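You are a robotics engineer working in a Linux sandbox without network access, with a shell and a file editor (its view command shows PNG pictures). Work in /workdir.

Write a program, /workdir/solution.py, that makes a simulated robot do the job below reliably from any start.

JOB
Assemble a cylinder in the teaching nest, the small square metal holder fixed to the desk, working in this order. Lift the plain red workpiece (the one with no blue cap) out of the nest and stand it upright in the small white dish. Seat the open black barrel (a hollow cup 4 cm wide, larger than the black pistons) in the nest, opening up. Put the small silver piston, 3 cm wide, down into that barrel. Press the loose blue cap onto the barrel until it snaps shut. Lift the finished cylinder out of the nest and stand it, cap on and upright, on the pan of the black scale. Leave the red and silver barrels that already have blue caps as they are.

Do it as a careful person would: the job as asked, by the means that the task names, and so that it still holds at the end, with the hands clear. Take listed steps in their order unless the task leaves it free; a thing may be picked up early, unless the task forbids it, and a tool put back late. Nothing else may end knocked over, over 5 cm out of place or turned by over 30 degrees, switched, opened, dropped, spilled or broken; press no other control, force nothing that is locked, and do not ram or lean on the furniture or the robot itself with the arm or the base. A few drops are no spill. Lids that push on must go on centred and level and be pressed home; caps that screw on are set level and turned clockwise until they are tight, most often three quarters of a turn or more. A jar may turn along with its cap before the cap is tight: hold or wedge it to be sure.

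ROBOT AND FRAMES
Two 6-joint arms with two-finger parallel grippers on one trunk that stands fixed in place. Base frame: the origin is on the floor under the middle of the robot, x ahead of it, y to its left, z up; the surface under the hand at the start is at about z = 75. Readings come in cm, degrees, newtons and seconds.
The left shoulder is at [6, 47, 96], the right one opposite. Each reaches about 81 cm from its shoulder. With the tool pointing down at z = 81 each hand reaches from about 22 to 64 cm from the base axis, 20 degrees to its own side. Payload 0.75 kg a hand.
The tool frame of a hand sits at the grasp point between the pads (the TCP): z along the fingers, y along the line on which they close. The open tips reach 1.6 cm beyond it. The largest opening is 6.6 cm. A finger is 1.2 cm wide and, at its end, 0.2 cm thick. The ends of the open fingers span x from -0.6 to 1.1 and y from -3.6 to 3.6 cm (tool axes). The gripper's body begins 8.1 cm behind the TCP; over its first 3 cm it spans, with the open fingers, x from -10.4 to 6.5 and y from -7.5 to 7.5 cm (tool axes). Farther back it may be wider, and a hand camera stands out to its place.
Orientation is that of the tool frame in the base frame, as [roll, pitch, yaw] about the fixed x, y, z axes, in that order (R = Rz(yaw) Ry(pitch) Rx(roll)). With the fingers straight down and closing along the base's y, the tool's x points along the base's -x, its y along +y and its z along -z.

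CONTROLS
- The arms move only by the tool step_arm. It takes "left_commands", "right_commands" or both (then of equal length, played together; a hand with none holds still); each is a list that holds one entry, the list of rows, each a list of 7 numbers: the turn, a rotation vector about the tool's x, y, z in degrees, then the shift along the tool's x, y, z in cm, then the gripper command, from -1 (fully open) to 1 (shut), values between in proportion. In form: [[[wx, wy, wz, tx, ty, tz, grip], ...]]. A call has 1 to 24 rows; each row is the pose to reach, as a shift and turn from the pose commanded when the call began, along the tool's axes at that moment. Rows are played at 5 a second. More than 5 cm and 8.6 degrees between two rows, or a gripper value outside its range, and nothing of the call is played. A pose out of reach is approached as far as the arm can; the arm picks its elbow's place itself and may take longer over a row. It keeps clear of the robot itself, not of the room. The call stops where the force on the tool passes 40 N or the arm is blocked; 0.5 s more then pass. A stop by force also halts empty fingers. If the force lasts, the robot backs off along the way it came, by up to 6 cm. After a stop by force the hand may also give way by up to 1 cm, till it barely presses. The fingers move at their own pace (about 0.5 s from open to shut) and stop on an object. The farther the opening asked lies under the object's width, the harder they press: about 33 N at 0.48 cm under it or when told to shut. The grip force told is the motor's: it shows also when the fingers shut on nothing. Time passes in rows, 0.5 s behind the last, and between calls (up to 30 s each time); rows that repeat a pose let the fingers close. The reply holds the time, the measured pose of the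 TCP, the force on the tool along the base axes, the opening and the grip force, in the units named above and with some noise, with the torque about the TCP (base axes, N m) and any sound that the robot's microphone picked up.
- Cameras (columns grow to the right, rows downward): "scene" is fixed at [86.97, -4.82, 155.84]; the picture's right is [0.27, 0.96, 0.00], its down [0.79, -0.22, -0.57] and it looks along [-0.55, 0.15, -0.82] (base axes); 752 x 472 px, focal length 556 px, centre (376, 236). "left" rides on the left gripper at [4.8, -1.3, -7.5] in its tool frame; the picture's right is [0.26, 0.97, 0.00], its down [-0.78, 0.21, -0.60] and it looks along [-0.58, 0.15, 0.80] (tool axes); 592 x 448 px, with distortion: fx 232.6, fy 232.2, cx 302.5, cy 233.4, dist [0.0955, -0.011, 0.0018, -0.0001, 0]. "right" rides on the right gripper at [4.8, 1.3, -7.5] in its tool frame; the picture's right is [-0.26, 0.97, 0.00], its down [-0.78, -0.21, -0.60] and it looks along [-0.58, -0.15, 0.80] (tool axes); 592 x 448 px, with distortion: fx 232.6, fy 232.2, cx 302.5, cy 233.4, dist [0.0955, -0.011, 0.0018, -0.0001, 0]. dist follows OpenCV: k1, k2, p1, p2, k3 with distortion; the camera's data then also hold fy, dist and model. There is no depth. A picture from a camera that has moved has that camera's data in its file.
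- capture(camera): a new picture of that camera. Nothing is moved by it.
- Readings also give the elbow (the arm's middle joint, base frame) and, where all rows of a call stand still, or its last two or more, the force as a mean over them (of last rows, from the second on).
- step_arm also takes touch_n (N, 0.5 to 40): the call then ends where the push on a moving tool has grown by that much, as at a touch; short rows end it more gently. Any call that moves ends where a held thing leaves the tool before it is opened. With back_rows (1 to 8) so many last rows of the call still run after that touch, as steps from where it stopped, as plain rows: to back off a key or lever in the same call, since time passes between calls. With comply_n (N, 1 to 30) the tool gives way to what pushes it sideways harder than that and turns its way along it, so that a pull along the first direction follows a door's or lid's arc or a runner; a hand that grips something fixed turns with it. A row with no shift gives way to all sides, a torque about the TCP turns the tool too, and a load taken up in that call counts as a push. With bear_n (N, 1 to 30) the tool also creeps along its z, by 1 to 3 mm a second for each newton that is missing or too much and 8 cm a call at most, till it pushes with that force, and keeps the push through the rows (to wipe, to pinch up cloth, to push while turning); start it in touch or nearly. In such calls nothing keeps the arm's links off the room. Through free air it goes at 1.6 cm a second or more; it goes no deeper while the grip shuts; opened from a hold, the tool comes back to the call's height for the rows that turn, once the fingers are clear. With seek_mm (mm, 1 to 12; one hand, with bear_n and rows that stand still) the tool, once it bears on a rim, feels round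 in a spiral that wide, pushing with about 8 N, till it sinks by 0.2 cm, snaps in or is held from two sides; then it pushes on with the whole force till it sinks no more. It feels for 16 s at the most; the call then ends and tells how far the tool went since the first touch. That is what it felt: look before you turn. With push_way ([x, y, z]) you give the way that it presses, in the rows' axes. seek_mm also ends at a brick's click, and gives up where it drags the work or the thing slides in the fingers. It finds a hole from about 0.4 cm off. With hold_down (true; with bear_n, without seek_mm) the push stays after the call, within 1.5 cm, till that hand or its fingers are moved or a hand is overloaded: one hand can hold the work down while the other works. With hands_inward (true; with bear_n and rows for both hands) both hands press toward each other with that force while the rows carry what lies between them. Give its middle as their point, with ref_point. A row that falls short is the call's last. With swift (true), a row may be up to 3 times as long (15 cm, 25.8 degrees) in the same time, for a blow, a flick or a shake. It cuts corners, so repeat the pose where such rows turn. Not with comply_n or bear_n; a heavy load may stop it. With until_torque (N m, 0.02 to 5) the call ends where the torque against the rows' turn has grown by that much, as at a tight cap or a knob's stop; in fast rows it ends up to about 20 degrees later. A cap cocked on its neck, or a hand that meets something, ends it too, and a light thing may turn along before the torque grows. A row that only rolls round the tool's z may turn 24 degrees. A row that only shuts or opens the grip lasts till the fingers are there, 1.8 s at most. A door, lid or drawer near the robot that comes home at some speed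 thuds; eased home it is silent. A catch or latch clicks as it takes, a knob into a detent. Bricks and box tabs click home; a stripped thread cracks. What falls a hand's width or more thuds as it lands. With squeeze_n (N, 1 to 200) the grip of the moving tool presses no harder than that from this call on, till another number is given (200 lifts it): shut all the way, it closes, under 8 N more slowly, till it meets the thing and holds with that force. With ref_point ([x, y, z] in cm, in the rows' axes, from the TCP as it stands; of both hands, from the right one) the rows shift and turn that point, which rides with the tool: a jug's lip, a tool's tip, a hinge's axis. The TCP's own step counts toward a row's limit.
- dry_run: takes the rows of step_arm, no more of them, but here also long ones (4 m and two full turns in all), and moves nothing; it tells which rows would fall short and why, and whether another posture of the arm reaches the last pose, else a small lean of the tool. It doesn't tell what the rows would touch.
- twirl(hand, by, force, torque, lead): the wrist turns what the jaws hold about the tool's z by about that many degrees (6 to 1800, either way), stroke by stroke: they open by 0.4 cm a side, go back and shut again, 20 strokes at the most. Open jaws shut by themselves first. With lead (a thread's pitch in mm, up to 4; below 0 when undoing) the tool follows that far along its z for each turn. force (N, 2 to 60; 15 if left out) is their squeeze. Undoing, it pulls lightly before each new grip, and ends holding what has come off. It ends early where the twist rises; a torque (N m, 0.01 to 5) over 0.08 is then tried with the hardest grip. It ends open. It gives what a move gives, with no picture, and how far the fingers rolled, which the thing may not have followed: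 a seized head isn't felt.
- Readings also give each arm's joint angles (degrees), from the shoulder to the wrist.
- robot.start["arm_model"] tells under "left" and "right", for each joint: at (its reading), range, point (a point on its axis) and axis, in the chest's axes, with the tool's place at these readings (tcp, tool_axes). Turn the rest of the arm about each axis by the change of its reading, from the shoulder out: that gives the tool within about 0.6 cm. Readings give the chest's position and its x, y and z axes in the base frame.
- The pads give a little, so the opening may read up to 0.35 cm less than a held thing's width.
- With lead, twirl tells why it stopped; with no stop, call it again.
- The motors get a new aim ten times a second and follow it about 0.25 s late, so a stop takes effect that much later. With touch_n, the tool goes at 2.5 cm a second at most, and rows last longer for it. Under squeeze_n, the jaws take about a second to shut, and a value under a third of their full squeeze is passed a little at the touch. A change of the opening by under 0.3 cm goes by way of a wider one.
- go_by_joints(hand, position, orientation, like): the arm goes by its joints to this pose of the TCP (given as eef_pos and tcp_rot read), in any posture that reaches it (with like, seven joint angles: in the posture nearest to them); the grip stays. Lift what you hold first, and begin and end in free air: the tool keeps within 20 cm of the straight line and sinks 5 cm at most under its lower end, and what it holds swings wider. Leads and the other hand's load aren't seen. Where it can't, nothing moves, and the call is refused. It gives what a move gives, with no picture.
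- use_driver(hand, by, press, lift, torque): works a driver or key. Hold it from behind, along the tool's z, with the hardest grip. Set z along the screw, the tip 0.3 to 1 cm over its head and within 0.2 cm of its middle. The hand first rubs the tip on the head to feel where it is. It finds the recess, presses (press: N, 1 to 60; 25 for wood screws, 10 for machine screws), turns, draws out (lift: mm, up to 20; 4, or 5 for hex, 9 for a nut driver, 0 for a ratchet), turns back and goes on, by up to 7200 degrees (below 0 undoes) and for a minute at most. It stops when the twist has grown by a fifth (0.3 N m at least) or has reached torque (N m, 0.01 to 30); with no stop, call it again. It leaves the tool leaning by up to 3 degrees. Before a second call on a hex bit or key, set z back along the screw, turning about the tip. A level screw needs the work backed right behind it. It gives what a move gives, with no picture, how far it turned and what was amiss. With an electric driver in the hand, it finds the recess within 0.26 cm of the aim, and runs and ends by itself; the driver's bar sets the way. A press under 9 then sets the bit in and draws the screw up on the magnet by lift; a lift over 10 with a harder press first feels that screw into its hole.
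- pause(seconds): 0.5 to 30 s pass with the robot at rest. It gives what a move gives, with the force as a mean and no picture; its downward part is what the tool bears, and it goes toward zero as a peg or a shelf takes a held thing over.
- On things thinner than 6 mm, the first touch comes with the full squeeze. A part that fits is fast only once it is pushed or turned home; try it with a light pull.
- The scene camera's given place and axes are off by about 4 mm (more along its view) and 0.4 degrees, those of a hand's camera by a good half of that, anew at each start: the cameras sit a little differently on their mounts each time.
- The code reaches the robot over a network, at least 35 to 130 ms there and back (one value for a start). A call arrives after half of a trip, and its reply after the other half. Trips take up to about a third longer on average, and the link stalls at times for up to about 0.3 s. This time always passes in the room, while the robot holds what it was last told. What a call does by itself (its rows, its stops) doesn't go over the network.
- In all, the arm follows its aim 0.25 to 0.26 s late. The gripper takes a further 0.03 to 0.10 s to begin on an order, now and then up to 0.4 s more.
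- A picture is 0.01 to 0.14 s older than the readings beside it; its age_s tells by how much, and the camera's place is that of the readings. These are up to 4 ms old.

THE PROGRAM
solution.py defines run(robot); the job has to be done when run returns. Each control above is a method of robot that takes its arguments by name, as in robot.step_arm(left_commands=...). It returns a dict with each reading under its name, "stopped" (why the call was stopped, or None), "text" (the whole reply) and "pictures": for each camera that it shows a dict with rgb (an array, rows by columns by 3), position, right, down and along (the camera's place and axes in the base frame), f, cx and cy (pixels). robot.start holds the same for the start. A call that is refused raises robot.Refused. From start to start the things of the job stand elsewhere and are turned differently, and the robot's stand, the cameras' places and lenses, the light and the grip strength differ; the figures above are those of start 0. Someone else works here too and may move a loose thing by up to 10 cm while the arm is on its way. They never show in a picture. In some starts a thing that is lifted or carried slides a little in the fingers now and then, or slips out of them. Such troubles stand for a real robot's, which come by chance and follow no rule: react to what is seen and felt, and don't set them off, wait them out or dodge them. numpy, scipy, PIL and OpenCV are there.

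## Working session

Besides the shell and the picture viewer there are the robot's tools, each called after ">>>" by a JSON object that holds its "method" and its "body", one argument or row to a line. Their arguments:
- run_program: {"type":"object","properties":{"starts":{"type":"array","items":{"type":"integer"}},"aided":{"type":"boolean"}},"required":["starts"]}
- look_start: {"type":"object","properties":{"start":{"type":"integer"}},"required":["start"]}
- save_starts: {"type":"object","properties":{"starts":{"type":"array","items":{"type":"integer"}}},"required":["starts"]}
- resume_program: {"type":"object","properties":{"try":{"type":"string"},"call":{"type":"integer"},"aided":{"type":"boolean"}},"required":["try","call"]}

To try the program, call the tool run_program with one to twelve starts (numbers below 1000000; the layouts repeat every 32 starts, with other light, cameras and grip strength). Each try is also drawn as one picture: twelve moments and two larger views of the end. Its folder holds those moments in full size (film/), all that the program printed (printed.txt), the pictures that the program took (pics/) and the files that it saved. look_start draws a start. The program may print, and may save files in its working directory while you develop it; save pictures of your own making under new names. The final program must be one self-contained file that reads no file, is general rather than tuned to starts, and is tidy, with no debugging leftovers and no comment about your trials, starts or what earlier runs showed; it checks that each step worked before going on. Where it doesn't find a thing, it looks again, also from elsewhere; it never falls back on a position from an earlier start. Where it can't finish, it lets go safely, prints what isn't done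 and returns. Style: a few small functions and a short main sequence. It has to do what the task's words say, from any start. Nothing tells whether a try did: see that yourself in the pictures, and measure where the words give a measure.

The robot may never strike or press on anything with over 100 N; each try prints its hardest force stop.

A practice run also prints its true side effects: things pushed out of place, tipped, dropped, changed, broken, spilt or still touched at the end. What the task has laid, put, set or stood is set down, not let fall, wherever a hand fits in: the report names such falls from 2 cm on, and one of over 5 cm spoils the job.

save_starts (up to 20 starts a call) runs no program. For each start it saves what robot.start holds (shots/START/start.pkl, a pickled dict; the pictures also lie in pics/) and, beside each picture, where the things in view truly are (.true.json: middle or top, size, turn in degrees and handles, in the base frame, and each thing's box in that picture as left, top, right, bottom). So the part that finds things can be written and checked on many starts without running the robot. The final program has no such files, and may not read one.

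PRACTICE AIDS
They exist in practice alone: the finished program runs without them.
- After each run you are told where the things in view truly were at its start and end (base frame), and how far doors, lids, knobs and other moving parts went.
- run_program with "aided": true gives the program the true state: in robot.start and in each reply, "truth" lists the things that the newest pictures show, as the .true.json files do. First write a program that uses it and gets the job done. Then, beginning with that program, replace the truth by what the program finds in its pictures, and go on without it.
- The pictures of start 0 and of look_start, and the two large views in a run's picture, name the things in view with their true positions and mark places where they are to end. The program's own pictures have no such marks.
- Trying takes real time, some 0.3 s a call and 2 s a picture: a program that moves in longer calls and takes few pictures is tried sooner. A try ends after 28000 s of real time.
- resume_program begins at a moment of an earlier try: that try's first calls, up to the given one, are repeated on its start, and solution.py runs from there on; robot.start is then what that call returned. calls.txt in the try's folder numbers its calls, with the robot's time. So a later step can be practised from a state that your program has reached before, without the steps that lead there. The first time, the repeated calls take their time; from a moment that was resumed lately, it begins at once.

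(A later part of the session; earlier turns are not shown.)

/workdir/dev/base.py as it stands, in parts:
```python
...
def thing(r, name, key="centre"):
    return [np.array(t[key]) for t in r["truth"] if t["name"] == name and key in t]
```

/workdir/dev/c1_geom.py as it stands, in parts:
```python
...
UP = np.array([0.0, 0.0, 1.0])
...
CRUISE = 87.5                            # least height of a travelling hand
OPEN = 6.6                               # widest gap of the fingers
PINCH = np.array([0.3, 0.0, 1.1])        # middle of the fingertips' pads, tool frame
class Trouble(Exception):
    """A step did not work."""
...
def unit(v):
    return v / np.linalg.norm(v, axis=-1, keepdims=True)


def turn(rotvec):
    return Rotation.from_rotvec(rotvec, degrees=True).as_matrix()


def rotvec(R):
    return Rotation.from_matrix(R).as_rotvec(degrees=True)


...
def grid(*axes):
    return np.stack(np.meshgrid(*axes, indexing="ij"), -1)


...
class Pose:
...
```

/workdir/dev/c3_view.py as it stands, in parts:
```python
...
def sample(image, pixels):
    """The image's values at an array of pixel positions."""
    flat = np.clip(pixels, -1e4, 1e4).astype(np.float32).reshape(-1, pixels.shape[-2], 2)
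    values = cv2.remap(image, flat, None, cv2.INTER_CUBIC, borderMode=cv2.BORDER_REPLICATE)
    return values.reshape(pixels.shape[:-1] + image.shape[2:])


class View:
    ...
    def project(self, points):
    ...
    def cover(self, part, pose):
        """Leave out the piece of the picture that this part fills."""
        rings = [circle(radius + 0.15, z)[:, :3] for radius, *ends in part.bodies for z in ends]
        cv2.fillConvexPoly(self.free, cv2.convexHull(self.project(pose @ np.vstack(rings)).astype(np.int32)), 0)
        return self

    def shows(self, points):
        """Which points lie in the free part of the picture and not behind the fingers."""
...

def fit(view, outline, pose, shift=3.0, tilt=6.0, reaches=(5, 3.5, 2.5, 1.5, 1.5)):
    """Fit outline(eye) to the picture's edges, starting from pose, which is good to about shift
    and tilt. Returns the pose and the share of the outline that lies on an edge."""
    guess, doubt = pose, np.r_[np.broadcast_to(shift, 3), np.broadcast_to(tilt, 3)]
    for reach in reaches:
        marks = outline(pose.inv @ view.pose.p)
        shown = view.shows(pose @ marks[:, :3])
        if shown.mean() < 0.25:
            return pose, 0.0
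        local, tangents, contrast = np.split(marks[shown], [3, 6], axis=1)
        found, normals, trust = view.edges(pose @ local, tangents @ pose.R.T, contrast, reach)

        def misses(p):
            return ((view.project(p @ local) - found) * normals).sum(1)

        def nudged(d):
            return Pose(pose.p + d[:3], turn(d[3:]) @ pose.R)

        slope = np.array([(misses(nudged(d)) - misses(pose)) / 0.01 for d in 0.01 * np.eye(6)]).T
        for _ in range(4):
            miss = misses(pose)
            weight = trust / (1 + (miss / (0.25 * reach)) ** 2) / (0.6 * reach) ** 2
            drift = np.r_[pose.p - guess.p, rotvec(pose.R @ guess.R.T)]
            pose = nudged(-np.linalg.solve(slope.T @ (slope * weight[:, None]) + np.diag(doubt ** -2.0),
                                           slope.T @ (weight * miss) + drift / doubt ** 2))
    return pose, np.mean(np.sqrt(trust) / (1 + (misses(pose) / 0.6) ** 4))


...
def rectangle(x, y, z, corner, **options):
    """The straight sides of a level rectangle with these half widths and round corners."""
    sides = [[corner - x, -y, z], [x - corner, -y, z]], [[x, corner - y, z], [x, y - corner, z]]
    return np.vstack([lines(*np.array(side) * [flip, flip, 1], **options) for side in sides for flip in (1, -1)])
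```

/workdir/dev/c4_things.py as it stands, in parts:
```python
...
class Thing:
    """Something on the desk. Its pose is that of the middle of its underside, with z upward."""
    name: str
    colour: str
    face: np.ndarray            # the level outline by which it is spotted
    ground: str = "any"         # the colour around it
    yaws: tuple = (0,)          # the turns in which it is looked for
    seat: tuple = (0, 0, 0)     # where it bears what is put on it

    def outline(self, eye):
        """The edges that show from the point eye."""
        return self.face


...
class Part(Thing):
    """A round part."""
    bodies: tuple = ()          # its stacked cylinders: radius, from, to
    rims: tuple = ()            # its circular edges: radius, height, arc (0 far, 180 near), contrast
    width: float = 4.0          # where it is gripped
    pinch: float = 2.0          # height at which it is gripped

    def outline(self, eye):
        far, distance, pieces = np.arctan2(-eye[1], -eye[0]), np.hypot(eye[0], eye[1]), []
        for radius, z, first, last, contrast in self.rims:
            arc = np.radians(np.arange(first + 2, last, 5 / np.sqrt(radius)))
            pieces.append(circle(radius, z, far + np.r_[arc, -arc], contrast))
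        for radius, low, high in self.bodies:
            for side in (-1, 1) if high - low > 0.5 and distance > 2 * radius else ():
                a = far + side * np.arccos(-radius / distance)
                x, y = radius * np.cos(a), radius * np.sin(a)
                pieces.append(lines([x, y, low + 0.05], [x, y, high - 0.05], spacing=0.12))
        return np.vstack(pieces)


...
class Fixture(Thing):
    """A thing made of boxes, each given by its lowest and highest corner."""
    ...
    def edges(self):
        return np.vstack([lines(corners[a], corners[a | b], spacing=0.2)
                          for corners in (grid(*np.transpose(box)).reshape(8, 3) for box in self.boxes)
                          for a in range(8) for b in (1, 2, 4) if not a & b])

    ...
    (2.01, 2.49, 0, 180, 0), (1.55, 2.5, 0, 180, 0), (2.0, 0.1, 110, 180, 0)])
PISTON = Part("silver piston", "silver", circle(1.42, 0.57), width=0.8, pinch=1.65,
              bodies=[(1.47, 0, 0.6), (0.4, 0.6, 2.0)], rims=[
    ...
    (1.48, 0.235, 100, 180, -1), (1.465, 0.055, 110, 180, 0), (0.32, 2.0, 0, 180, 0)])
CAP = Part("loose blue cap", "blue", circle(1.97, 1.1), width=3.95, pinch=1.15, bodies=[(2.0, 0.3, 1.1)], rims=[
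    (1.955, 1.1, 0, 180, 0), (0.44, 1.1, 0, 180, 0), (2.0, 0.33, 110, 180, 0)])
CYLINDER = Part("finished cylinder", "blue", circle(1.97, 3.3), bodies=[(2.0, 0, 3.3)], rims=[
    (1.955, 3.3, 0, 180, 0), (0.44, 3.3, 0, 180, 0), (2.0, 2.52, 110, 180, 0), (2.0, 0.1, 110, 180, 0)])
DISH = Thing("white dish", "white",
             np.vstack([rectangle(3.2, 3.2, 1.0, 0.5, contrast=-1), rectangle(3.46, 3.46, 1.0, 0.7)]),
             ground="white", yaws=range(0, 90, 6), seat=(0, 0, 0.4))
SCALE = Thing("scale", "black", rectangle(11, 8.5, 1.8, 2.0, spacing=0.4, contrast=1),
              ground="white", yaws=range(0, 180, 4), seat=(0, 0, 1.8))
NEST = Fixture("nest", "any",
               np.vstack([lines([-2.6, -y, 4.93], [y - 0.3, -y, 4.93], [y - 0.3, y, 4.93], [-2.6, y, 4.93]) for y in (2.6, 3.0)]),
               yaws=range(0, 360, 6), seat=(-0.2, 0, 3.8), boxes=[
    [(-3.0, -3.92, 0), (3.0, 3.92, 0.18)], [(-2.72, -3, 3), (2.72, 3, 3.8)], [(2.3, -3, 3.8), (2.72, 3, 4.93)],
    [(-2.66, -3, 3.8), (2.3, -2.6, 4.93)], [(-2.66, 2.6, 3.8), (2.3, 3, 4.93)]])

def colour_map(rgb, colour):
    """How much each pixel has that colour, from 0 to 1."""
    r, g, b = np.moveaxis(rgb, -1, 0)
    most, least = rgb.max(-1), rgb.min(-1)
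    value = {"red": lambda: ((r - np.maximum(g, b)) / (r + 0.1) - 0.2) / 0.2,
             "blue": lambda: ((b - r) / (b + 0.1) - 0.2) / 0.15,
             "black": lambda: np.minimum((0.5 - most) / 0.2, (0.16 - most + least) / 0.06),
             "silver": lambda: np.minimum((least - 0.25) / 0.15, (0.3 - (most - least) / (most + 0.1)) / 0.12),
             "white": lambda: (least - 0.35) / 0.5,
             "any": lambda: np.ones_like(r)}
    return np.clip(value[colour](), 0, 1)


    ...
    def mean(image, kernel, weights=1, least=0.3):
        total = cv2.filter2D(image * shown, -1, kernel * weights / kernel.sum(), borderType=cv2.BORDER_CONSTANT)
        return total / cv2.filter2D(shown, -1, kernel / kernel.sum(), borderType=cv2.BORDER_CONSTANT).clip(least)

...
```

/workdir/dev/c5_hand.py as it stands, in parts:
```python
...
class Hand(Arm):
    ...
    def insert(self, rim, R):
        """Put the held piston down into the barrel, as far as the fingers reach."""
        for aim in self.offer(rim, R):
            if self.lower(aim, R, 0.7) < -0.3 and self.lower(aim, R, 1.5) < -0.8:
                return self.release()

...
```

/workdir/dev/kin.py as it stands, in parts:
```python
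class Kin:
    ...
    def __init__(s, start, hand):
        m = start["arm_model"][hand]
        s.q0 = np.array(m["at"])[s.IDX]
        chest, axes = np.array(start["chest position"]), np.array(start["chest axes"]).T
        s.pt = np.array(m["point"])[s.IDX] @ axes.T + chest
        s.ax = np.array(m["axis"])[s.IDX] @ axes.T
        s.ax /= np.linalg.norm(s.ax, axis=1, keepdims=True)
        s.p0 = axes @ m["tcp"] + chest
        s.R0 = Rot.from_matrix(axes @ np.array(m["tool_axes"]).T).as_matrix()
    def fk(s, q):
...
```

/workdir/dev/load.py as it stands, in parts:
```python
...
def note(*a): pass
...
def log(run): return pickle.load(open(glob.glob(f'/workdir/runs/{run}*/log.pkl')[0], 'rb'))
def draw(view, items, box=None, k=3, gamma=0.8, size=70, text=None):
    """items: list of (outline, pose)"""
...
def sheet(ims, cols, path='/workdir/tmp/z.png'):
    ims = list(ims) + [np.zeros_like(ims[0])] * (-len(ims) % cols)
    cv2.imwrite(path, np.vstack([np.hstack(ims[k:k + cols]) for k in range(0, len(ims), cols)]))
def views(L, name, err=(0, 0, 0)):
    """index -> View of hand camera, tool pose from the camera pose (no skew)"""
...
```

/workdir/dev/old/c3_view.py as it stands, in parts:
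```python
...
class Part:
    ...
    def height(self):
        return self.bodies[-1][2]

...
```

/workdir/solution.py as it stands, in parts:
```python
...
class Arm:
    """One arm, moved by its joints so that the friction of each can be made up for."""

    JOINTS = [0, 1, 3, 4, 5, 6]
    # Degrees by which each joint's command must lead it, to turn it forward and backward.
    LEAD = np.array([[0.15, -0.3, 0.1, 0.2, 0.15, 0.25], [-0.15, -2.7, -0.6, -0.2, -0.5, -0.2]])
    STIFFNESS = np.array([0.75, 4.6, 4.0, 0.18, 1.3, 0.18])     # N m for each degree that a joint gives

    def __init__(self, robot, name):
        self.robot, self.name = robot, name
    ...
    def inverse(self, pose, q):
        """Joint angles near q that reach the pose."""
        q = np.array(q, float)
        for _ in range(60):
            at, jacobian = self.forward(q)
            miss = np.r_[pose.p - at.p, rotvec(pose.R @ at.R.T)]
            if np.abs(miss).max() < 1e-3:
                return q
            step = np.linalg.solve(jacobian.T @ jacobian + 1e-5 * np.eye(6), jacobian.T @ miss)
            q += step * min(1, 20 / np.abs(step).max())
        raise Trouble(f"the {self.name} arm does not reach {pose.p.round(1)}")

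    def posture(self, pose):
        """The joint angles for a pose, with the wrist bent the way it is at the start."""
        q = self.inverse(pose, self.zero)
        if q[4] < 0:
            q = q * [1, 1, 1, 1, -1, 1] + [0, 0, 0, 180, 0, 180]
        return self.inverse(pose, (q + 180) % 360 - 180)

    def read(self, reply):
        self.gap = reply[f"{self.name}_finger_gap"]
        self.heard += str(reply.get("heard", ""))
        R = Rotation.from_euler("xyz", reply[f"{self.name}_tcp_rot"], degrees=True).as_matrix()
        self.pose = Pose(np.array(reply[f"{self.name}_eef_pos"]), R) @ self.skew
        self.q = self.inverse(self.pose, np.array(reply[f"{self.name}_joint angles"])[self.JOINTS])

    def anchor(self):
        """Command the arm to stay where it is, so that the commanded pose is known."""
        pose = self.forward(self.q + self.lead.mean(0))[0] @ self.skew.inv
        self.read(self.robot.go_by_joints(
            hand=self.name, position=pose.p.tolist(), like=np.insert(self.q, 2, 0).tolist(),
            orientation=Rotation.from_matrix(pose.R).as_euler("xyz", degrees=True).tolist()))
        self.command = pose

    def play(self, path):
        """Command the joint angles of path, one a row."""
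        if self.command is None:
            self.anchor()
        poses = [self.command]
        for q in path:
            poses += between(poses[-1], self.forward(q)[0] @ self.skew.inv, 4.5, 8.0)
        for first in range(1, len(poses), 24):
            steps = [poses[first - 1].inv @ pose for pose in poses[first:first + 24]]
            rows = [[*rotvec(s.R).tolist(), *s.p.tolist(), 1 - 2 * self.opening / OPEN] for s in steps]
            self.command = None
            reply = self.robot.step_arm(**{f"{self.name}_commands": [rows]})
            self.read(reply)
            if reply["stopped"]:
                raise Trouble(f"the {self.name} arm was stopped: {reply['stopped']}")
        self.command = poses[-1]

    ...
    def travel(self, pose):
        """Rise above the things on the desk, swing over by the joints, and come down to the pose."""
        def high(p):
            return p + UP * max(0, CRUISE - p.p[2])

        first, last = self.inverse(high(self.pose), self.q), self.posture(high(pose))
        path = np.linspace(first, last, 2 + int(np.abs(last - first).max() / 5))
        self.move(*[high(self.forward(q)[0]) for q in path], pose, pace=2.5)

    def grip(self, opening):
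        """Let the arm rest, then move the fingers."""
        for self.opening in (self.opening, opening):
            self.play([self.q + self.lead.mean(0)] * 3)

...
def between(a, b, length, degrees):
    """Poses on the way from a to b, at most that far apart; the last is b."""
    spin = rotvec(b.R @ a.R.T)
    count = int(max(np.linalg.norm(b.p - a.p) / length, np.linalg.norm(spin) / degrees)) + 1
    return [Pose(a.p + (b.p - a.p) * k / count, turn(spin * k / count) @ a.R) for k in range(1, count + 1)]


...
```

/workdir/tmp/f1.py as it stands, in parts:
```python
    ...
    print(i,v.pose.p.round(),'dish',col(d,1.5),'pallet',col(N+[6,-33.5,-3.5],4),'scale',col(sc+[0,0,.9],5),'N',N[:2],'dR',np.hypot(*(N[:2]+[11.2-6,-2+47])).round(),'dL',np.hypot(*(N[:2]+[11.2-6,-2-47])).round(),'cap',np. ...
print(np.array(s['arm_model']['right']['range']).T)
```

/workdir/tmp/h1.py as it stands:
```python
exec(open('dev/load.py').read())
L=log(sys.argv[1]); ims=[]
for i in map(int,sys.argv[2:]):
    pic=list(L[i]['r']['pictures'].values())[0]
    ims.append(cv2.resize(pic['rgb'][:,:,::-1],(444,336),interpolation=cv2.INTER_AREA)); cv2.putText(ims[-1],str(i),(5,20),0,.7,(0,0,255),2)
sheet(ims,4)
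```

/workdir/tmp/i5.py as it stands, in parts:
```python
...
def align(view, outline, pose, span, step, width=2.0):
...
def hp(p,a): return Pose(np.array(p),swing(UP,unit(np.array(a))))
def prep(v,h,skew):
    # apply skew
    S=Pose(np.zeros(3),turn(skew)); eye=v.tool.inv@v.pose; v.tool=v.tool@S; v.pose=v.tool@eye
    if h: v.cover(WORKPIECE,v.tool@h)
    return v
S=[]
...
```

View /workdir/tmp/z.png

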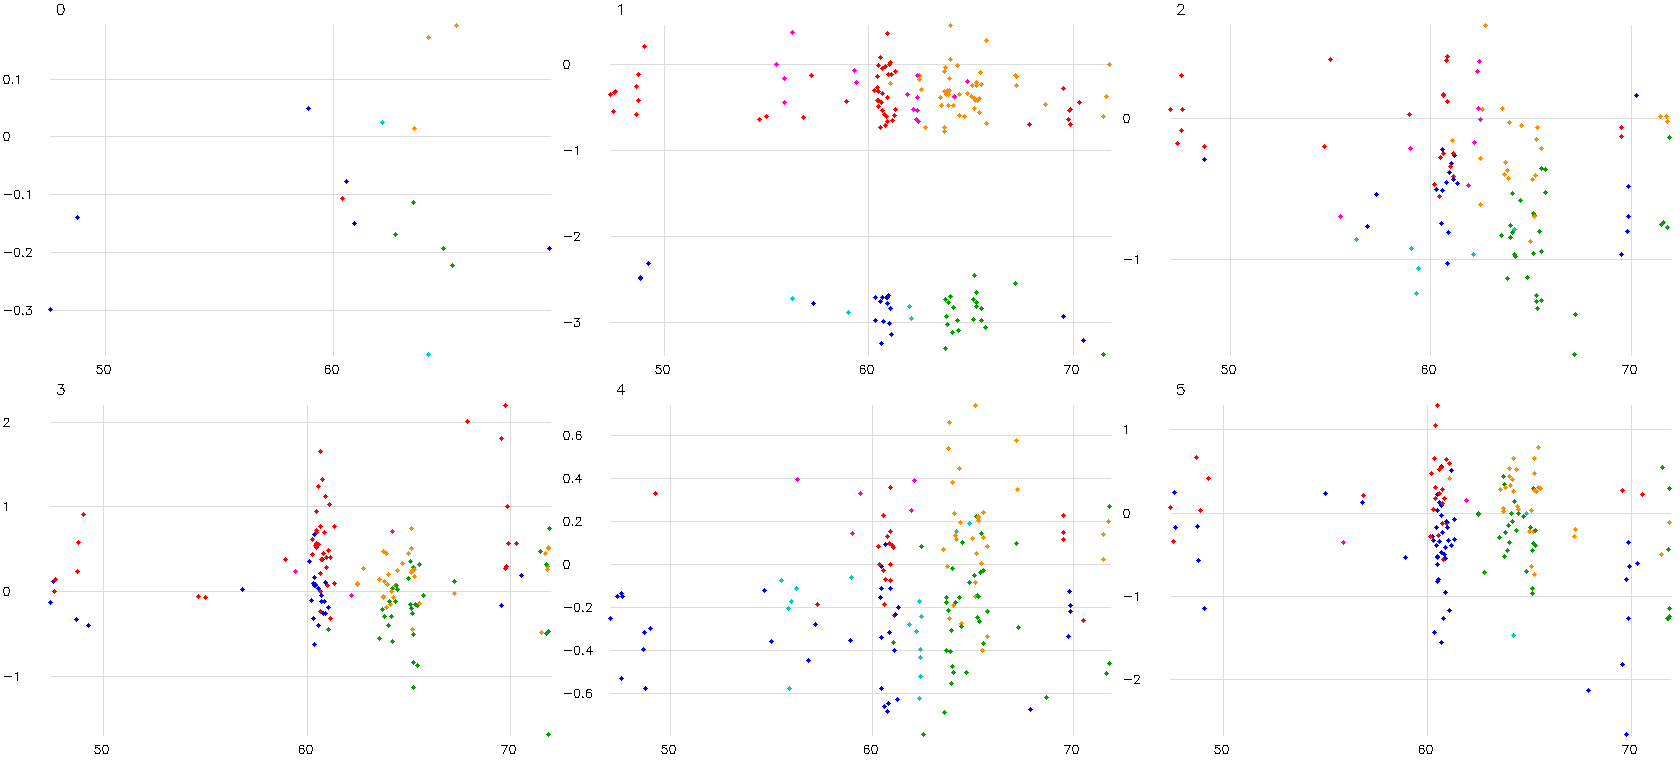

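```bash
cd /workdir && mkdir -p dev/old/v1 && cp dev/c[0-9]_*.py dev/old/v1/ && cat > dev/c2_arm.py <<'E'


# ---------------------------------------------------------------- arms

class Arm:
    """One arm, moved by its joints so that the friction of each can be made up for."""

    JOINTS = [0, 1, 3, 4, 5, 6]
    NIMBLE = np.array([0.05, 1, 0, 1, 1, 0])                    # the joints' shares in small corrections
    STIFFNESS = np.array([0.75, 4.6, 4.0, 0.18, 1.3, 0.18])     # N m for each degree that a joint gives

    def __init__(self, robot, name):
        self.robot, self.name = robot, name
        start, model = robot.start, robot.start["arm_model"][name]
        chest = Pose(np.array(start["chest position"]), np.array(start["chest axes"]).T)
        self.zero = np.array(model["at"])[self.JOINTS]
        self.limits = np.array(model["range"])[self.JOINTS].T
        self.points = chest @ np.array(model["point"])[self.JOINTS]
        self.axes = unit(np.array(model["axis"])[self.JOINTS] @ chest.R.T)
        self.home = Pose(chest @ model["tcp"], turn(rotvec(chest.R @ np.array(model["tool_axes"]).T)))
        self.shoulder = self.points[1]
        self.skew = Pose(np.zeros(3))       # the tool as it truly stands, in the axes of its reading
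        self.tip = PINCH                    # the point of the tool that is steered
        self.opening, self.command, self.aim, self.heard = OPEN, None, None, ""
        self.read(start)

    def forward(self, q, point=np.zeros(3)):
        """The tool's pose at joint angles q, and the Jacobian of a point of the tool."""
        link, points, axes = Pose(np.zeros(3)), [], []
        for origin, axis, R in zip(self.points, self.axes, turn(self.axes * (q - self.zero)[:, None])):
            points.append(link @ origin)
            axes.append(link.R @ axis)
            link = link @ Pose(origin - R @ origin, R)
        tool = link @ self.home @ self.skew
        return tool, np.c_[np.radians(np.cross(axes, tool @ point - points)), axes].T

    def inverse(self, pose, q):
        """Joint angles near q that reach the pose."""
        q = np.array(q, float)
        for _ in range(60):
            at, jacobian = self.forward(q)
            miss = np.r_[pose.p - at.p, rotvec(pose.R @ at.R.T)]
            if np.abs(miss).max() < 1e-3:
                return q
            step = np.linalg.solve(jacobian.T @ jacobian + 1e-5 * np.eye(6), jacobian.T @ miss)
            q += step * min(1, 20 / np.abs(step).max())
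        raise Trouble(f"the {self.name} arm does not reach {pose.p.round(1)}")

    def posture(self, pose):
        """The joint angles for a pose, with the wrist bent the way it is at the start."""
        q = self.inverse(pose, self.zero)
        if q[4] < 0:
            q = q * [1, 1, 1, 1, -1, 1] + [0, 0, 0, 180, 0, 180]
        return self.inverse(pose, (q + 180) % 360 - 180)

    @property
    def rates(self):
        """How far the tip moves for one degree of each joint."""
        return self.forward(self.q, self.tip)[1][:3]

    def lead(self, q, way=0):
        """Degrees by which the commands must lead the joints to turn them forward (1) or back (-1)."""
        load = 0.023 * np.linalg.norm((self.forward(q)[0].p - self.shoulder)[:2])
        return np.array([0, -0.15 - load, -0.4, 0, -0.15, 0]) + way * np.array([0.17, load - 0.15, 0.35, 0.24, 0.3, 0.24])

    def read(self, reply):
        self.gap = reply[f"{self.name}_finger_gap"]
        self.heard += str(reply.get("heard", ""))
        R = Rotation.from_euler("xyz", reply[f"{self.name}_tcp_rot"], degrees=True).as_matrix()
        self.pose = Pose(np.array(reply[f"{self.name}_eef_pos"]), R) @ self.skew
        self.q = self.inverse(self.pose, np.array(reply[f"{self.name}_joint angles"])[self.JOINTS])

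    def anchor(self):
        """Command the arm to stay where it is, so that the commanded pose is known."""
        pose = self.forward(self.q + self.lead(self.q))[0] @ self.skew.inv
        self.read(self.robot.go_by_joints(
            hand=self.name, position=pose.p.tolist(), like=np.insert(self.q, 2, 0).tolist(),
            orientation=Rotation.from_matrix(pose.R).as_euler("xyz", degrees=True).tolist()))
        self.command = pose

    def play(self, path):
        """Command the joint angles of path, one a row."""
        if self.command is None:
            self.anchor()
        poses = [self.command]
        for q in path:
            poses += between(poses[-1], self.forward(q)[0] @ self.skew.inv, 4.5, 8.0)
        for first in range(1, len(poses), 24):
            steps = [poses[first - 1].inv @ pose for pose in poses[first:first + 24]]
            rows = [[*rotvec(s.R).tolist(), *s.p.tolist(), 1 - 2 * self.opening / OPEN] for s in steps]
            self.command = None
            reply = self.robot.step_arm(**{f"{self.name}_commands": [rows]})
            self.read(reply)
            if reply["stopped"]:
                raise Trouble(f"the {self.name} arm was stopped: {reply['stopped']}")
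        self.command, self.aim = poses[-1], path[-1]

    def move(self, *poses, pace=2.0):
        """Go through the poses on straight lines, at pace cm a row, and ease to a stop."""
        path, last = [self.q], self.pose
        for pose in poses:
            for step in between(last, pose, pace, 6.0):
                q = self.inverse(step, path[-1])
                strides = np.abs(q - path[-1]) / np.repeat([2 * pace, 8], 3)
                path += list(np.linspace(path[-1], q, 2 + int(strides.max()))[1:])
            last = pose
        ways = np.tanh(np.diff(path, axis=0) / 0.03)
        rows = [q + self.lead(q, way) for q, way in zip(path, [ways[0], *ways])]
        self.play([*rows[:-1], *(rows[-1] - share * (path[-1] - path[-2]) for share in (0.45, 0.13, 0, 0))])

    def creep(self, step):
        """Turn the joints a little. Each first takes up its slack, and keeps what push it has that way."""
        way = np.sign(step) * (np.abs(step) > 0.03)
        rest, taut = self.q + self.lead(self.q), self.q + self.lead(self.q, 0.85 * way)
        taut = rest + way * np.maximum(way * (taut - rest), way * (self.aim - rest))
        shares = np.linspace(0, np.pi, 4 + int(np.linalg.norm(self.rates @ step) / 0.4))
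        self.play([*(taut + step * (1 - np.cos(share)) / 2 for share in shares), taut + step])

    def steer(self, point, within):
        """Creep till the tip is that near the point."""
        for _ in range(7):
            miss = point - self.pose @ self.tip
            note("  steer", miss, "lead", self.aim - self.q)
            if np.linalg.norm(miss) < within:
                return
            self.creep(self.NIMBLE * (np.linalg.pinv(self.rates * self.NIMBLE) @ miss))

    def settle(self, pose, within):
        self.move(pose, pace=1.0)
        self.steer(pose @ self.tip, within)

    def travel(self, pose):
        """Rise above the things on the desk, swing over by the joints, and come down to the pose."""
        def high(p):
            return p + UP * max(0, CRUISE - p.p[2])

        first, last = self.inverse(high(self.pose), self.q), self.posture(high(pose))
        path = np.linspace(first, last, 2 + int(np.abs(last - first).max() / 5))
        self.move(*[high(self.forward(q)[0]) for q in path], pose, pace=2.5)

    def grip(self, opening):
        """Let the arm rest, then move the fingers."""
        for self.opening, rows in ((self.opening, 1), (opening, 3)):
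            self.play([self.q + self.lead(self.q)] * rows)

    def over(self, point, height):
        """The place at that height from which the tip sinks to the point."""
        return point + height * self.rates[:, 1] / self.rates[2, 1]

    def sink(self, level):
        """Lower the tip by the shoulder alone, down to the level or till it bears. Returns its height."""
        for _ in range(12):
            drop = (self.pose @ self.tip)[2] - level
            note("  sink", drop, "lead", self.aim - self.q)
            if drop < 0.1 or self.aim[1] - self.q[1] > 0.2:
                break
            self.creep(np.eye(6)[1] * min(drop, 0.6) / -self.rates[2, 1])
        return (self.pose @ self.tip)[2]

    def press(self, force):
        """Push down with about that force at the tip, which rests on something firm."""
        give = force / 100 * np.degrees(-self.rates[2]) / self.STIFFNESS
        self.play([self.q + self.lead(self.q, np.eye(6)[1]) + share * give for share in (0.4, 0.8, 1, 1, 1)])


def between(a, b, length, degrees):
    """Poses on the way from a to b, at most that far apart; the last is b."""
    spin = rotvec(b.R @ a.R.T)
    count = int(max(np.linalg.norm(b.p - a.p) / length, np.linalg.norm(spin) / degrees)) + 1
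    return [Pose(a.p + (b.p - a.p) * k / count, turn(spin * k / count) @ a.R) for k in range(1, count + 1)]
E
python3 tmp/h1.py 007 525 533 27 63 >/dev/null; echo ok
```

```text
ok
```

View /workdir/tmp/z.png

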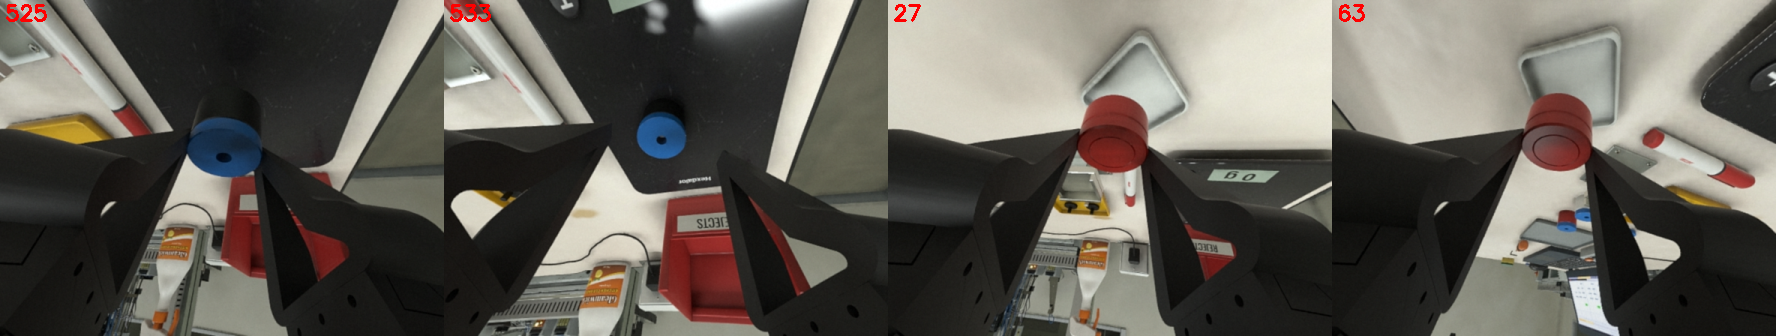

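```bash
cd /workdir && python3 - <<'E'
import re
s=open('dev/c3_view.py').read()
s=s.replace('''def fit(view, outline, pose,''','''def align(view, outline, pose, spans, step):
    """Shift the pose, by up to spans, to where its outline lies best on the picture's edges."""
    marks = outline(pose.inv @ view.pose.p)
    marks = marks[view.shows(pose @ marks[:, :3])]
    if len(marks) < 20:
        return pose
    local, tangents, contrast = np.split(marks[::1 + len(marks) // 150], [3, 6], axis=1)
    along = unit(view.project(pose @ (local + 0.01 * tangents)) - view.project(pose @ local))
    slopes = np.dstack(np.gradient(cv2.GaussianBlur(np.log(view.rgb.mean(2) + 0.1), (0, 0), 1.3))[::-1])
    slopes *= view.free[..., None] / np.hypot(np.linalg.norm(slopes, axis=2, keepdims=True), 0.015)
    shifts = grid(*[np.arange(-span, span + 0.01, step) for span in spans]).reshape(-1, 1, 3)
    slopes = sample(slopes, view.project(pose @ local + shifts))
    across, askew = (slopes * along[:, ::-1] * [1, -1]).sum(2), (slopes * along).sum(2)
    scores = across * np.where(contrast.T == 0, across, contrast.T * np.abs(across)) - askew ** 2
    return pose + shifts[np.argmax(scores.mean(1)), 0]


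def fit(view, outline, pose,''')
open('dev/c3_view.py','w').write(s)
s=open('dev/c4_things.py').read()
a=s.index('NEST = Fixture'); b=s.index('def colour_map')
s=s[:a]+'''NEST = Fixture("nest", seat=(-0.3, 0, 3.8), boxes=[
    [(-3.0, -3.98, 0), (3.0, 3.98, 0.33)], [(-2.67, -3.02, 2.95), (2.67, 3.02, 3.8)], [(2.23, -3.02, 3.8), (2.67, 3.02, 5.22)],
    [(-2.65, -2.97, 3.8), (2.23, -2.55, 4.78)], [(-2.65, 2.55, 3.8), (2.23, 2.97, 4.78)]])


'''+s[b:]
s=s.replace('''    colour: str
    face: np.ndarray            # the level''','''    colour: str = "any"
    face: np.ndarray = None     # the level''')
s=s.replace('''    def outline(self, eye):
        """The edges that show from the point eye."""
        return self.face
''','''    def outline(self, eye):
        """The edges that show from the point eye."""
        return self.face[self.face[:, 6] != 0]
''')
s=s.replace('''rectangle(3.2, 3.2, 1.0, 0.5, contrast=-1), rectangle(3.46, 3.46, 1.0, 0.7)]''','''rectangle(3.25, 3.25, 1.2, 0.6, contrast=-1), rectangle(3.5, 3.5, 1.2, 0.8)]''').replace('seat=(0, 0, 0.4))','seat=(0, 0, 0.2))')
s=s.replace('''    pinch: float = 2.0          # height at which it is gripped
''','''    pinch: float = 2.0          # height at which it is gripped
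    tilt: float = 0.0           # how far it leans forward as it is put in place
''').replace('width=0.8, pinch=1.65,','width=0.8, pinch=1.65, tilt=24,').replace('pinch=1.15','pinch=1.3')
open('dev/c4_things.py','w').write(s)
E
cat > tmp/i9.py <<'E'
__name__='x'
exec(open('tmp/i5.py').read().split('def align')[0]); exec('L=log'+open('tmp/i5.py').read().split('L=log',1)[1].split('def mk')[0])
VL=views(L,'left',(-.13,-.25,.40)); rng=np.random.default_rng(0)
def test(v,thing,g,n=3):
    for k in range(n):
        e=Pose(g.p+rng.uniform(-1,1,3)*[1.5,1.5,.6],turn([0,0,rng.uniform(-4,4)])@g.R); t=time.time()
        fs=[fit(v,thing.outline,align(v,thing.outline,Pose(e.p,turn([0,0,y])@e.R),(2.2,2.2,1),.2),.5,(2,2,4)) for y in (0,)]
        p,s=max(fs,key=lambda f:f[1]); print('  ',thing.name,p.p,np.degrees(p.axis[:2]),rotvec(p.R)[2].round(1),round(s,2),round(time.time()-t,1))
for i,h in ((27,[1.14,0,3.06]),(29,[1.14,0,3.06]),(63,[1.2,0,3.14]),(65,[1.2,0,3.14]),(70,[1.2,0,3.14])):
    v=prep(VL[i],hp(h,[-.37,0,-.93]),[-2.2,-.2,.86]); print(i); test(v,DISH,Pose(np.array([39,11,74.7]),turn([0,0,37])))
v=prep(VL[525],None,[-2.3,-.1,.4]); v.cover(CYLINDER,v.tool@hp([1.5,0,3.27],[-.38,0,-.93])); print(525); test(v,SCALE,Pose(np.array([57,22.5,74.6])))
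for v,g,i in S[:7]: print(i); test(v,NEST,Pose(g.p+([.9,.7,-.4] if i>100 else 0)),2)
E
python3 tmp/i9.py
```

```text
27
   white dish [37.66 11.08 75.47] [-0.27  1.49] 35.8 0.48 0.2
   white dish [38.98 11.03 74.2 ] [-0.17 -0.46] 39.0 0.98 0.1
   white dish [37.59 11.06 75.53] [0.18 1.23] 35.4 0.53 0.1
29
   white dish [37.94 11.17 75.24] [0.79 0.84] 34.3 0.49 0.1
   white dish [38.39 11.72 75.4 ] [-0.82 -1.84] 39.5 0.62 0.1
   white dish [39.14 11.07 74.3 ] [ 0.33 -0.58] 39.6 0.84 0.1
63
   white dish [38.84 10.36 74.65] [-0.1  1. ] 39.4 0.88 0.1
   white dish [38.52 11.59 75.92] [0.56 0.43] 37.6 0.56 0.1
   white dish [38.5  11.59 75.92] [0.07 0.19] 37.4 0.58 0.1
65
   white dish [38.7  11.54 75.72] [-0.06 -1.85] 36.8 0.54 0.1
   white dish [38.64 11.58 75.66] [ 0.27 -0.96] 37.2 0.59 0.1
   white dish [38.55 10.89 74.77] [-2.11  0.98] 39.5 0.73 0.1
70
   white dish [38.64 11.68 75.64] [ 0.39 -1.73] 36.6 0.41 0.1
   white dish [38.73 11.61 75.08] [ 0.3  -0.12] 34.8 0.37 0.1
   white dish [38.6  11.68 75.51] [ 0.02 -0.11] 35.3 0.42 0.1
525
   scale [56.11 20.41 74.34] [-0.17 -0.2 ] 0.5 0.35 0.1
   scale [58.03 24.76 74.84] [ 0.23 -0.06] 2.9 0.59 0.1
   scale [56.39 20.2  74.05] [-0.69  0.31] 1.5 0.36 0.1
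106
   nest [49.87  3.43 73.75] [-0.77  0.42] -1.8 0.66 0.2
   nest [49.73  3.33 74.19] [-1.46 -0.29] -1.7 0.7 0.2
183
   nest [49.68  3.22 74.11] [-1.37 -0.  ] -1.7 0.69 0.2
   nest [49.7   3.18 74.  ] [-1.23 -0.83] 1.7 0.41 0.2
220
   nest [49.64  3.27 74.09] [-0.5  -0.73] 2.3 0.41 0.2
   nest [49.72  3.36 74.02] [-1.02 -1.02] 3.1 0.4 0.2
223
   nest [49.76  3.42 73.97] [-0.6  -1.13] 2.0 0.34 0.2
   nest [49.71  3.34 74.45] [0.97 0.02] 2.0 0.38 0.2
20
   nest [48.6  -1.45 74.62] [1.29 1.01] 1.3 0.46 0.2
   nest [48.57 -1.34 75.  ] [-1.06 -0.16] -2.3 0.52 0.2
51
   nest [48.61 -1.35 74.88] [-2.31  0.17] -1.8 0.59 0.2
   nest [48.58 -1.34 74.83] [-0.41  0.11] -2.0 0.6 0.2
49
   nest [48.58 -1.36 74.86] [-2.03  0.14] -1.9 0.6 0.2
   nest [48.58 -1.35 74.74] [-1.25  1.61] -2.9 0.48 0.2
```

```bash
cd /workdir && cat > tmp/i10.py <<'E'
exec(open('tmp/i9.py').read().split('def test')[0])
def align2(view, outline, pose, spans, step, s1, s2, eps):
    marks = outline(pose.inv @ view.pose.p)
    marks = marks[view.shows(pose @ marks[:, :3])]
    local, tangents, contrast = np.split(marks[::1 + len(marks) // 150], [3, 6], axis=1)
    along = unit(view.project(pose @ (local + 0.01 * tangents)) - view.project(pose @ local))
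    g=np.log(view.rgb.mean(2) + 0.1)
    g=cv2.GaussianBlur(g, (0, 0), s1)-(cv2.GaussianBlur(g, (0, 0), s2) if s2 else 0)
    slopes = np.dstack(np.gradient(g)[::-1])
    slopes *= view.free[..., None] / np.hypot(np.linalg.norm(slopes, axis=2, keepdims=True), eps)
    shifts = grid(*[np.arange(-span, span + 0.01, step) for span in spans]).reshape(-1, 1, 3)
    slopes = sample(slopes, view.project(pose @ local + shifts))
    across, askew = (slopes * along[:, ::-1] * [1, -1]).sum(2), (slopes * along).sum(2)
    scores = across * np.where(contrast.T == 0, across, contrast.T * np.abs(across)) - askew ** 2
    return pose + shifts[np.argmax(scores.mean(1)), 0]
C=[]
for i,h,g in ((27,[1.14,0,3.06],[38.98,11.03,74.2]),(29,[1.14,0,3.06],[39.1,11.07,74.3]),(63,[1.2,0,3.14],[38.84,10.36,74.65]),(65,[1.2,0,3.14],[38.7,10.7,74.7]),(70,[1.2,0,3.14],[38.7,10.7,74.7])):
    C.append((prep(VL[i],hp(h,[-.37,0,-.93]),[-2.2,-.2,.86]),DISH,Pose(np.array(g),turn([0,0,39]))))
v=prep(VL[525],None,[-2.3,-.1,.4]); v.cover(CYLINDER,v.tool@hp([1.5,0,3.27],[-.38,0,-.93])); C.append((v,SCALE,Pose(np.array([57,22.5,74.6]),turn([0,0,1.5]))))
for v,g,i in S[:7]: C.append((v,NEST,Pose(np.array([49.7,3.3,74.1] if i>100 else [48.6,-1.36,74.9]),turn([0,0,-1.8]))))
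for s1,s2,eps,step in ((1.3,0,.015,.2),(1.3,0,.05,.2),(1.3,4,.015,.2),(1.3,4,.015,.15),(2,6,.01,.2),(1.3,0,.05,.15)):
    rng=np.random.default_rng(0); out=[]; t=time.time()
    for v,thing,g in C:
        r=[]
        for k in range(3):
            e=Pose(g.p+rng.uniform(-1,1,3)*[1.5,1.5,.6],turn([0,0,rng.uniform(-4,4)])@g.R)
            fs=[fit(v,thing.outline,align2(v,thing.outline,Pose(e.p,turn([0,0,y])@e.R),(2.2,2.2,1),step,s1,s2,eps),.5,(2,2,4)) for y in (-3,0,3)]
            p,s=max(fs,key=lambda f:f[1]); r.append((np.linalg.norm((p.p-g.p)[:2]),s))
        out.append('%.1f/%.2f'%(max(a for a,b in r),min(b for a,b in r)))
    print(s1,s2,eps,step,' '.join(out),round((time.time()-t)/39,1))
E
python3 tmp/i10.py
```

```text
1.3 0 0.015 0.2 0.6/0.72 0.0/0.84 0.0/0.89 0.4/0.93 0.4/0.67 2.4/0.38 0.1/0.70 0.1/0.69 0.1/0.62 0.2/0.56 0.1/0.61 0.1/0.60 0.1/0.59 0.4
1.3 0 0.05 0.2 0.6/0.72 0.0/0.84 0.6/0.69 0.4/0.71 0.5/0.54 2.6/0.34 0.1/0.70 0.1/0.69 0.1/0.62 0.2/0.59 0.1/0.61 0.1/0.53 0.1/0.59 0.4
1.3 4 0.015 0.2 0.0/0.98 0.0/0.84 0.0/0.89 0.4/0.69 0.7/0.53 1.3/0.48 0.1/0.70 0.1/0.69 0.1/0.59 0.2/0.56 0.1/0.54 0.3/0.42 0.1/0.58 0.4
1.3 4 0.015 0.15 0.0/0.98 0.0/0.84 0.0/0.89 0.4/0.73 0.4/0.67 1.4/0.48 0.1/0.70 0.1/0.69 0.1/0.66 0.2/0.62 0.1/0.61 0.0/0.61 0.0/0.59 0.7
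2 6 0.01 0.2 0.6/0.72 0.0/0.84 0.0/0.89 0.4/0.93 0.3/0.80 0.4/0.47 0.1/0.70 0.1/0.69 0.2/0.62 0.2/0.59 0.1/0.61 0.1/0.54 0.1/0.58 0.4
1.3 0 0.05 0.15 0.0/0.98 0.0/0.84 0.6/0.67 0.4/0.93 0.4/0.67 3.0/0.37 0.0/0.70 0.1/0.69 0.1/0.71 0.1/0.67 0.1/0.61 0.0/0.55 0.0/0.59 0.7
```

```bash
cd /workdir && cat > tmp/i11.py <<'E'
exec(open('tmp/i10.py').read().split('for s1,s2')[0])
ims=[]
v2=prep(VL[533],None,[-2.3,-.1,.4])
for v in (C[5][0],v2):
  for hx,hy,z in ((11,8.5,1.8),(11,8.5,1.2),(10.9,8.4,.9)):
    o=lambda e:rectangle(hx,hy,z,2.0,spacing=.4,contrast=1)
    fs=[fit(v,o,align2(v,o,Pose(np.array([57,22.5,74.8]),turn([0,0,y])),(2.2,2.2,1),.15,1.6,5,.012),.5,(2,2,4)) for y in (-3,0,3)]
    p,s=max(fs,key=lambda f:f[1]); print(hx,hy,z,p.p,rotvec(p.R),s)
    ims.append(draw(v,[(o,p)],box=(296,160),k=1.2,size=260))
sheet(ims,3)
E
python3 tmp/i11.py
```

```text
11 8.5 1.8 [57.25 22.83 74.36] [-0.14 -0.25  2.93] 0.3984368733360279
11 8.5 1.2 [56.6  22.46 75.14] [ 0.33 -0.64  1.74] 0.5057036672266954
10.9 8.4 0.9 [57.05 22.7  75.22] [-0.24  0.51  2.28] 0.5276992175834696
11 8.5 1.8 [58.57 22.31 74.29] [-1.67 -0.59  0.94] 0.6077182954550033
11 8.5 1.2 [58.56 22.33 74.89] [-1.67 -0.59  0.94] 0.6070316726825351
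10.9 8.4 0.9 [58.39 22.33 75.38] [-1.38 -0.62  0.94] 0.5587384950820703
```

View /workdir/tmp/z.png

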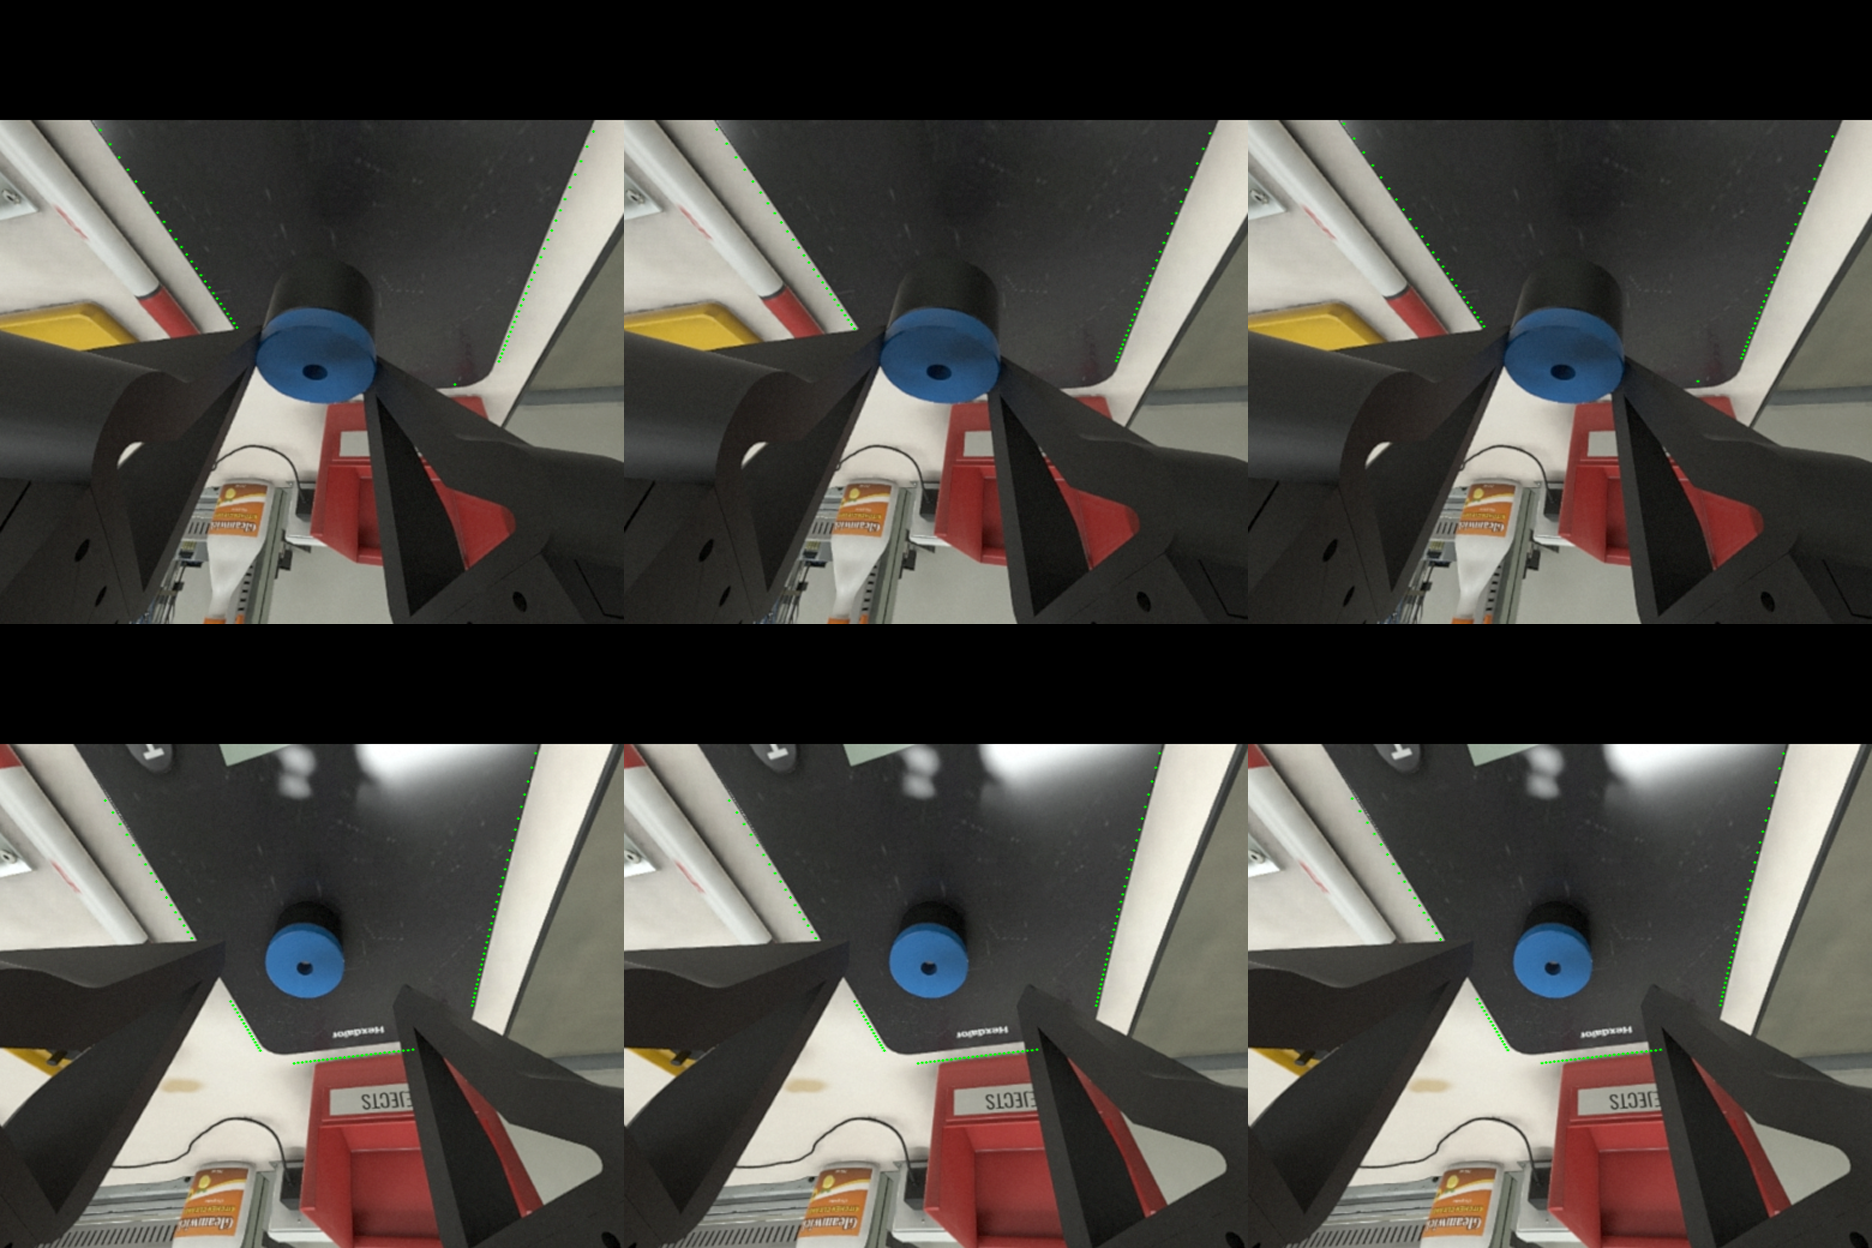

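```bash
cd /workdir && sed -i 's/spacing=0.4, contrast=1)/spacing=0.4, contrast=-1)/' dev/c4_things.py && sed -i 's/spacing=.4,contrast=1/spacing=.4,contrast=-1/' tmp/i11.py && python3 tmp/i11.py; cat tmp/f2.py
```

```text
11 8.5 1.8 [57.2  22.67 74.47] [-0.15 -0.57  2.34] 0.9995649953881361
11 8.5 1.2 [56.9  22.64 75.07] [ 0.1  -0.58  2.34] 0.9819718345701268
10.9 8.4 0.9 [57.2  22.69 75.54] [-0.05 -0.58  2.33] 0.9994039340414075
11 8.5 1.8 [57.35 22.42 74.27] [-0.73 -0.58  1.44] 0.9777574991233281
11 8.5 1.2 [57.34 22.43 74.86] [-0.73 -0.58  1.44] 0.9777366142449996
10.9 8.4 0.9 [57.2  22.45 75.35] [-0.73 -0.6   1.44] 0.9775574182564472
exec(open('dev/load.py').read())
M=np.array([50.,-2,75])
for i in map(int,sys.argv[1:]):
    v=View(start(i)['pictures']['scene']); t=truth(i); out=f'{i:2d}'
    for th,name,lv in ((DISH,'white weighing dish',75),(SCALE,'parts scale',75)):
        t0=time.time(); c=spot(v,th,[lv],M,38,5)
        f=[(s,)+fit(v,th.outline,p,[1,1,.3],[1,1,5],(2.5,1.5,1.5)) for s,p in c]
        ok=[np.linalg.norm(p.p[:2]-t[name]['centre'][:2]) for s,p,sh in f]
        good=[(s,sh,d) for (s,p,sh),d in zip(f,ok) if d<2.5] or [(0,0,9)]
        bad=max([(s*sh,s,sh,d) for (s,p,sh),d in zip(f,ok) if d>=2.5] or [(0,0,0,0)])
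        out+=f' | {th.name[-6:]} {good[0][0]:.2f}/{good[0][1]:.2f} d{good[0][2]:.1f} x{bad[1]:.2f}/{bad[2]:.2f} d{bad[3]:.0f}'
    c=spot(v,CAP,[75],M,38,3); out+=' | '
    for s,p in c:
        p1,s1=fit(v,CAP.outline,p,[1,1,.3],[1,1,5],(2.5,1.5,1.5))
        eye=v.pose.p; top=p1.p+1.1*UP; q=eye+(top-eye)*(78.3-eye[2])/(top[2]-eye[2])
        p2,s2=fit(v,CYLINDER.outline,Pose(q-3.3*UP),[1,1,.3],[1,1,5],(2.5,1.5,1.5))
        d=np.linalg.norm(p1.p[:2]-t['blue barrel cap']['centre'][:2])
        out+=f" {'*' if d<2.5 else ''}{s:.2f}/{s1:.2f}/{s2:.2f}"
    print(out)
```

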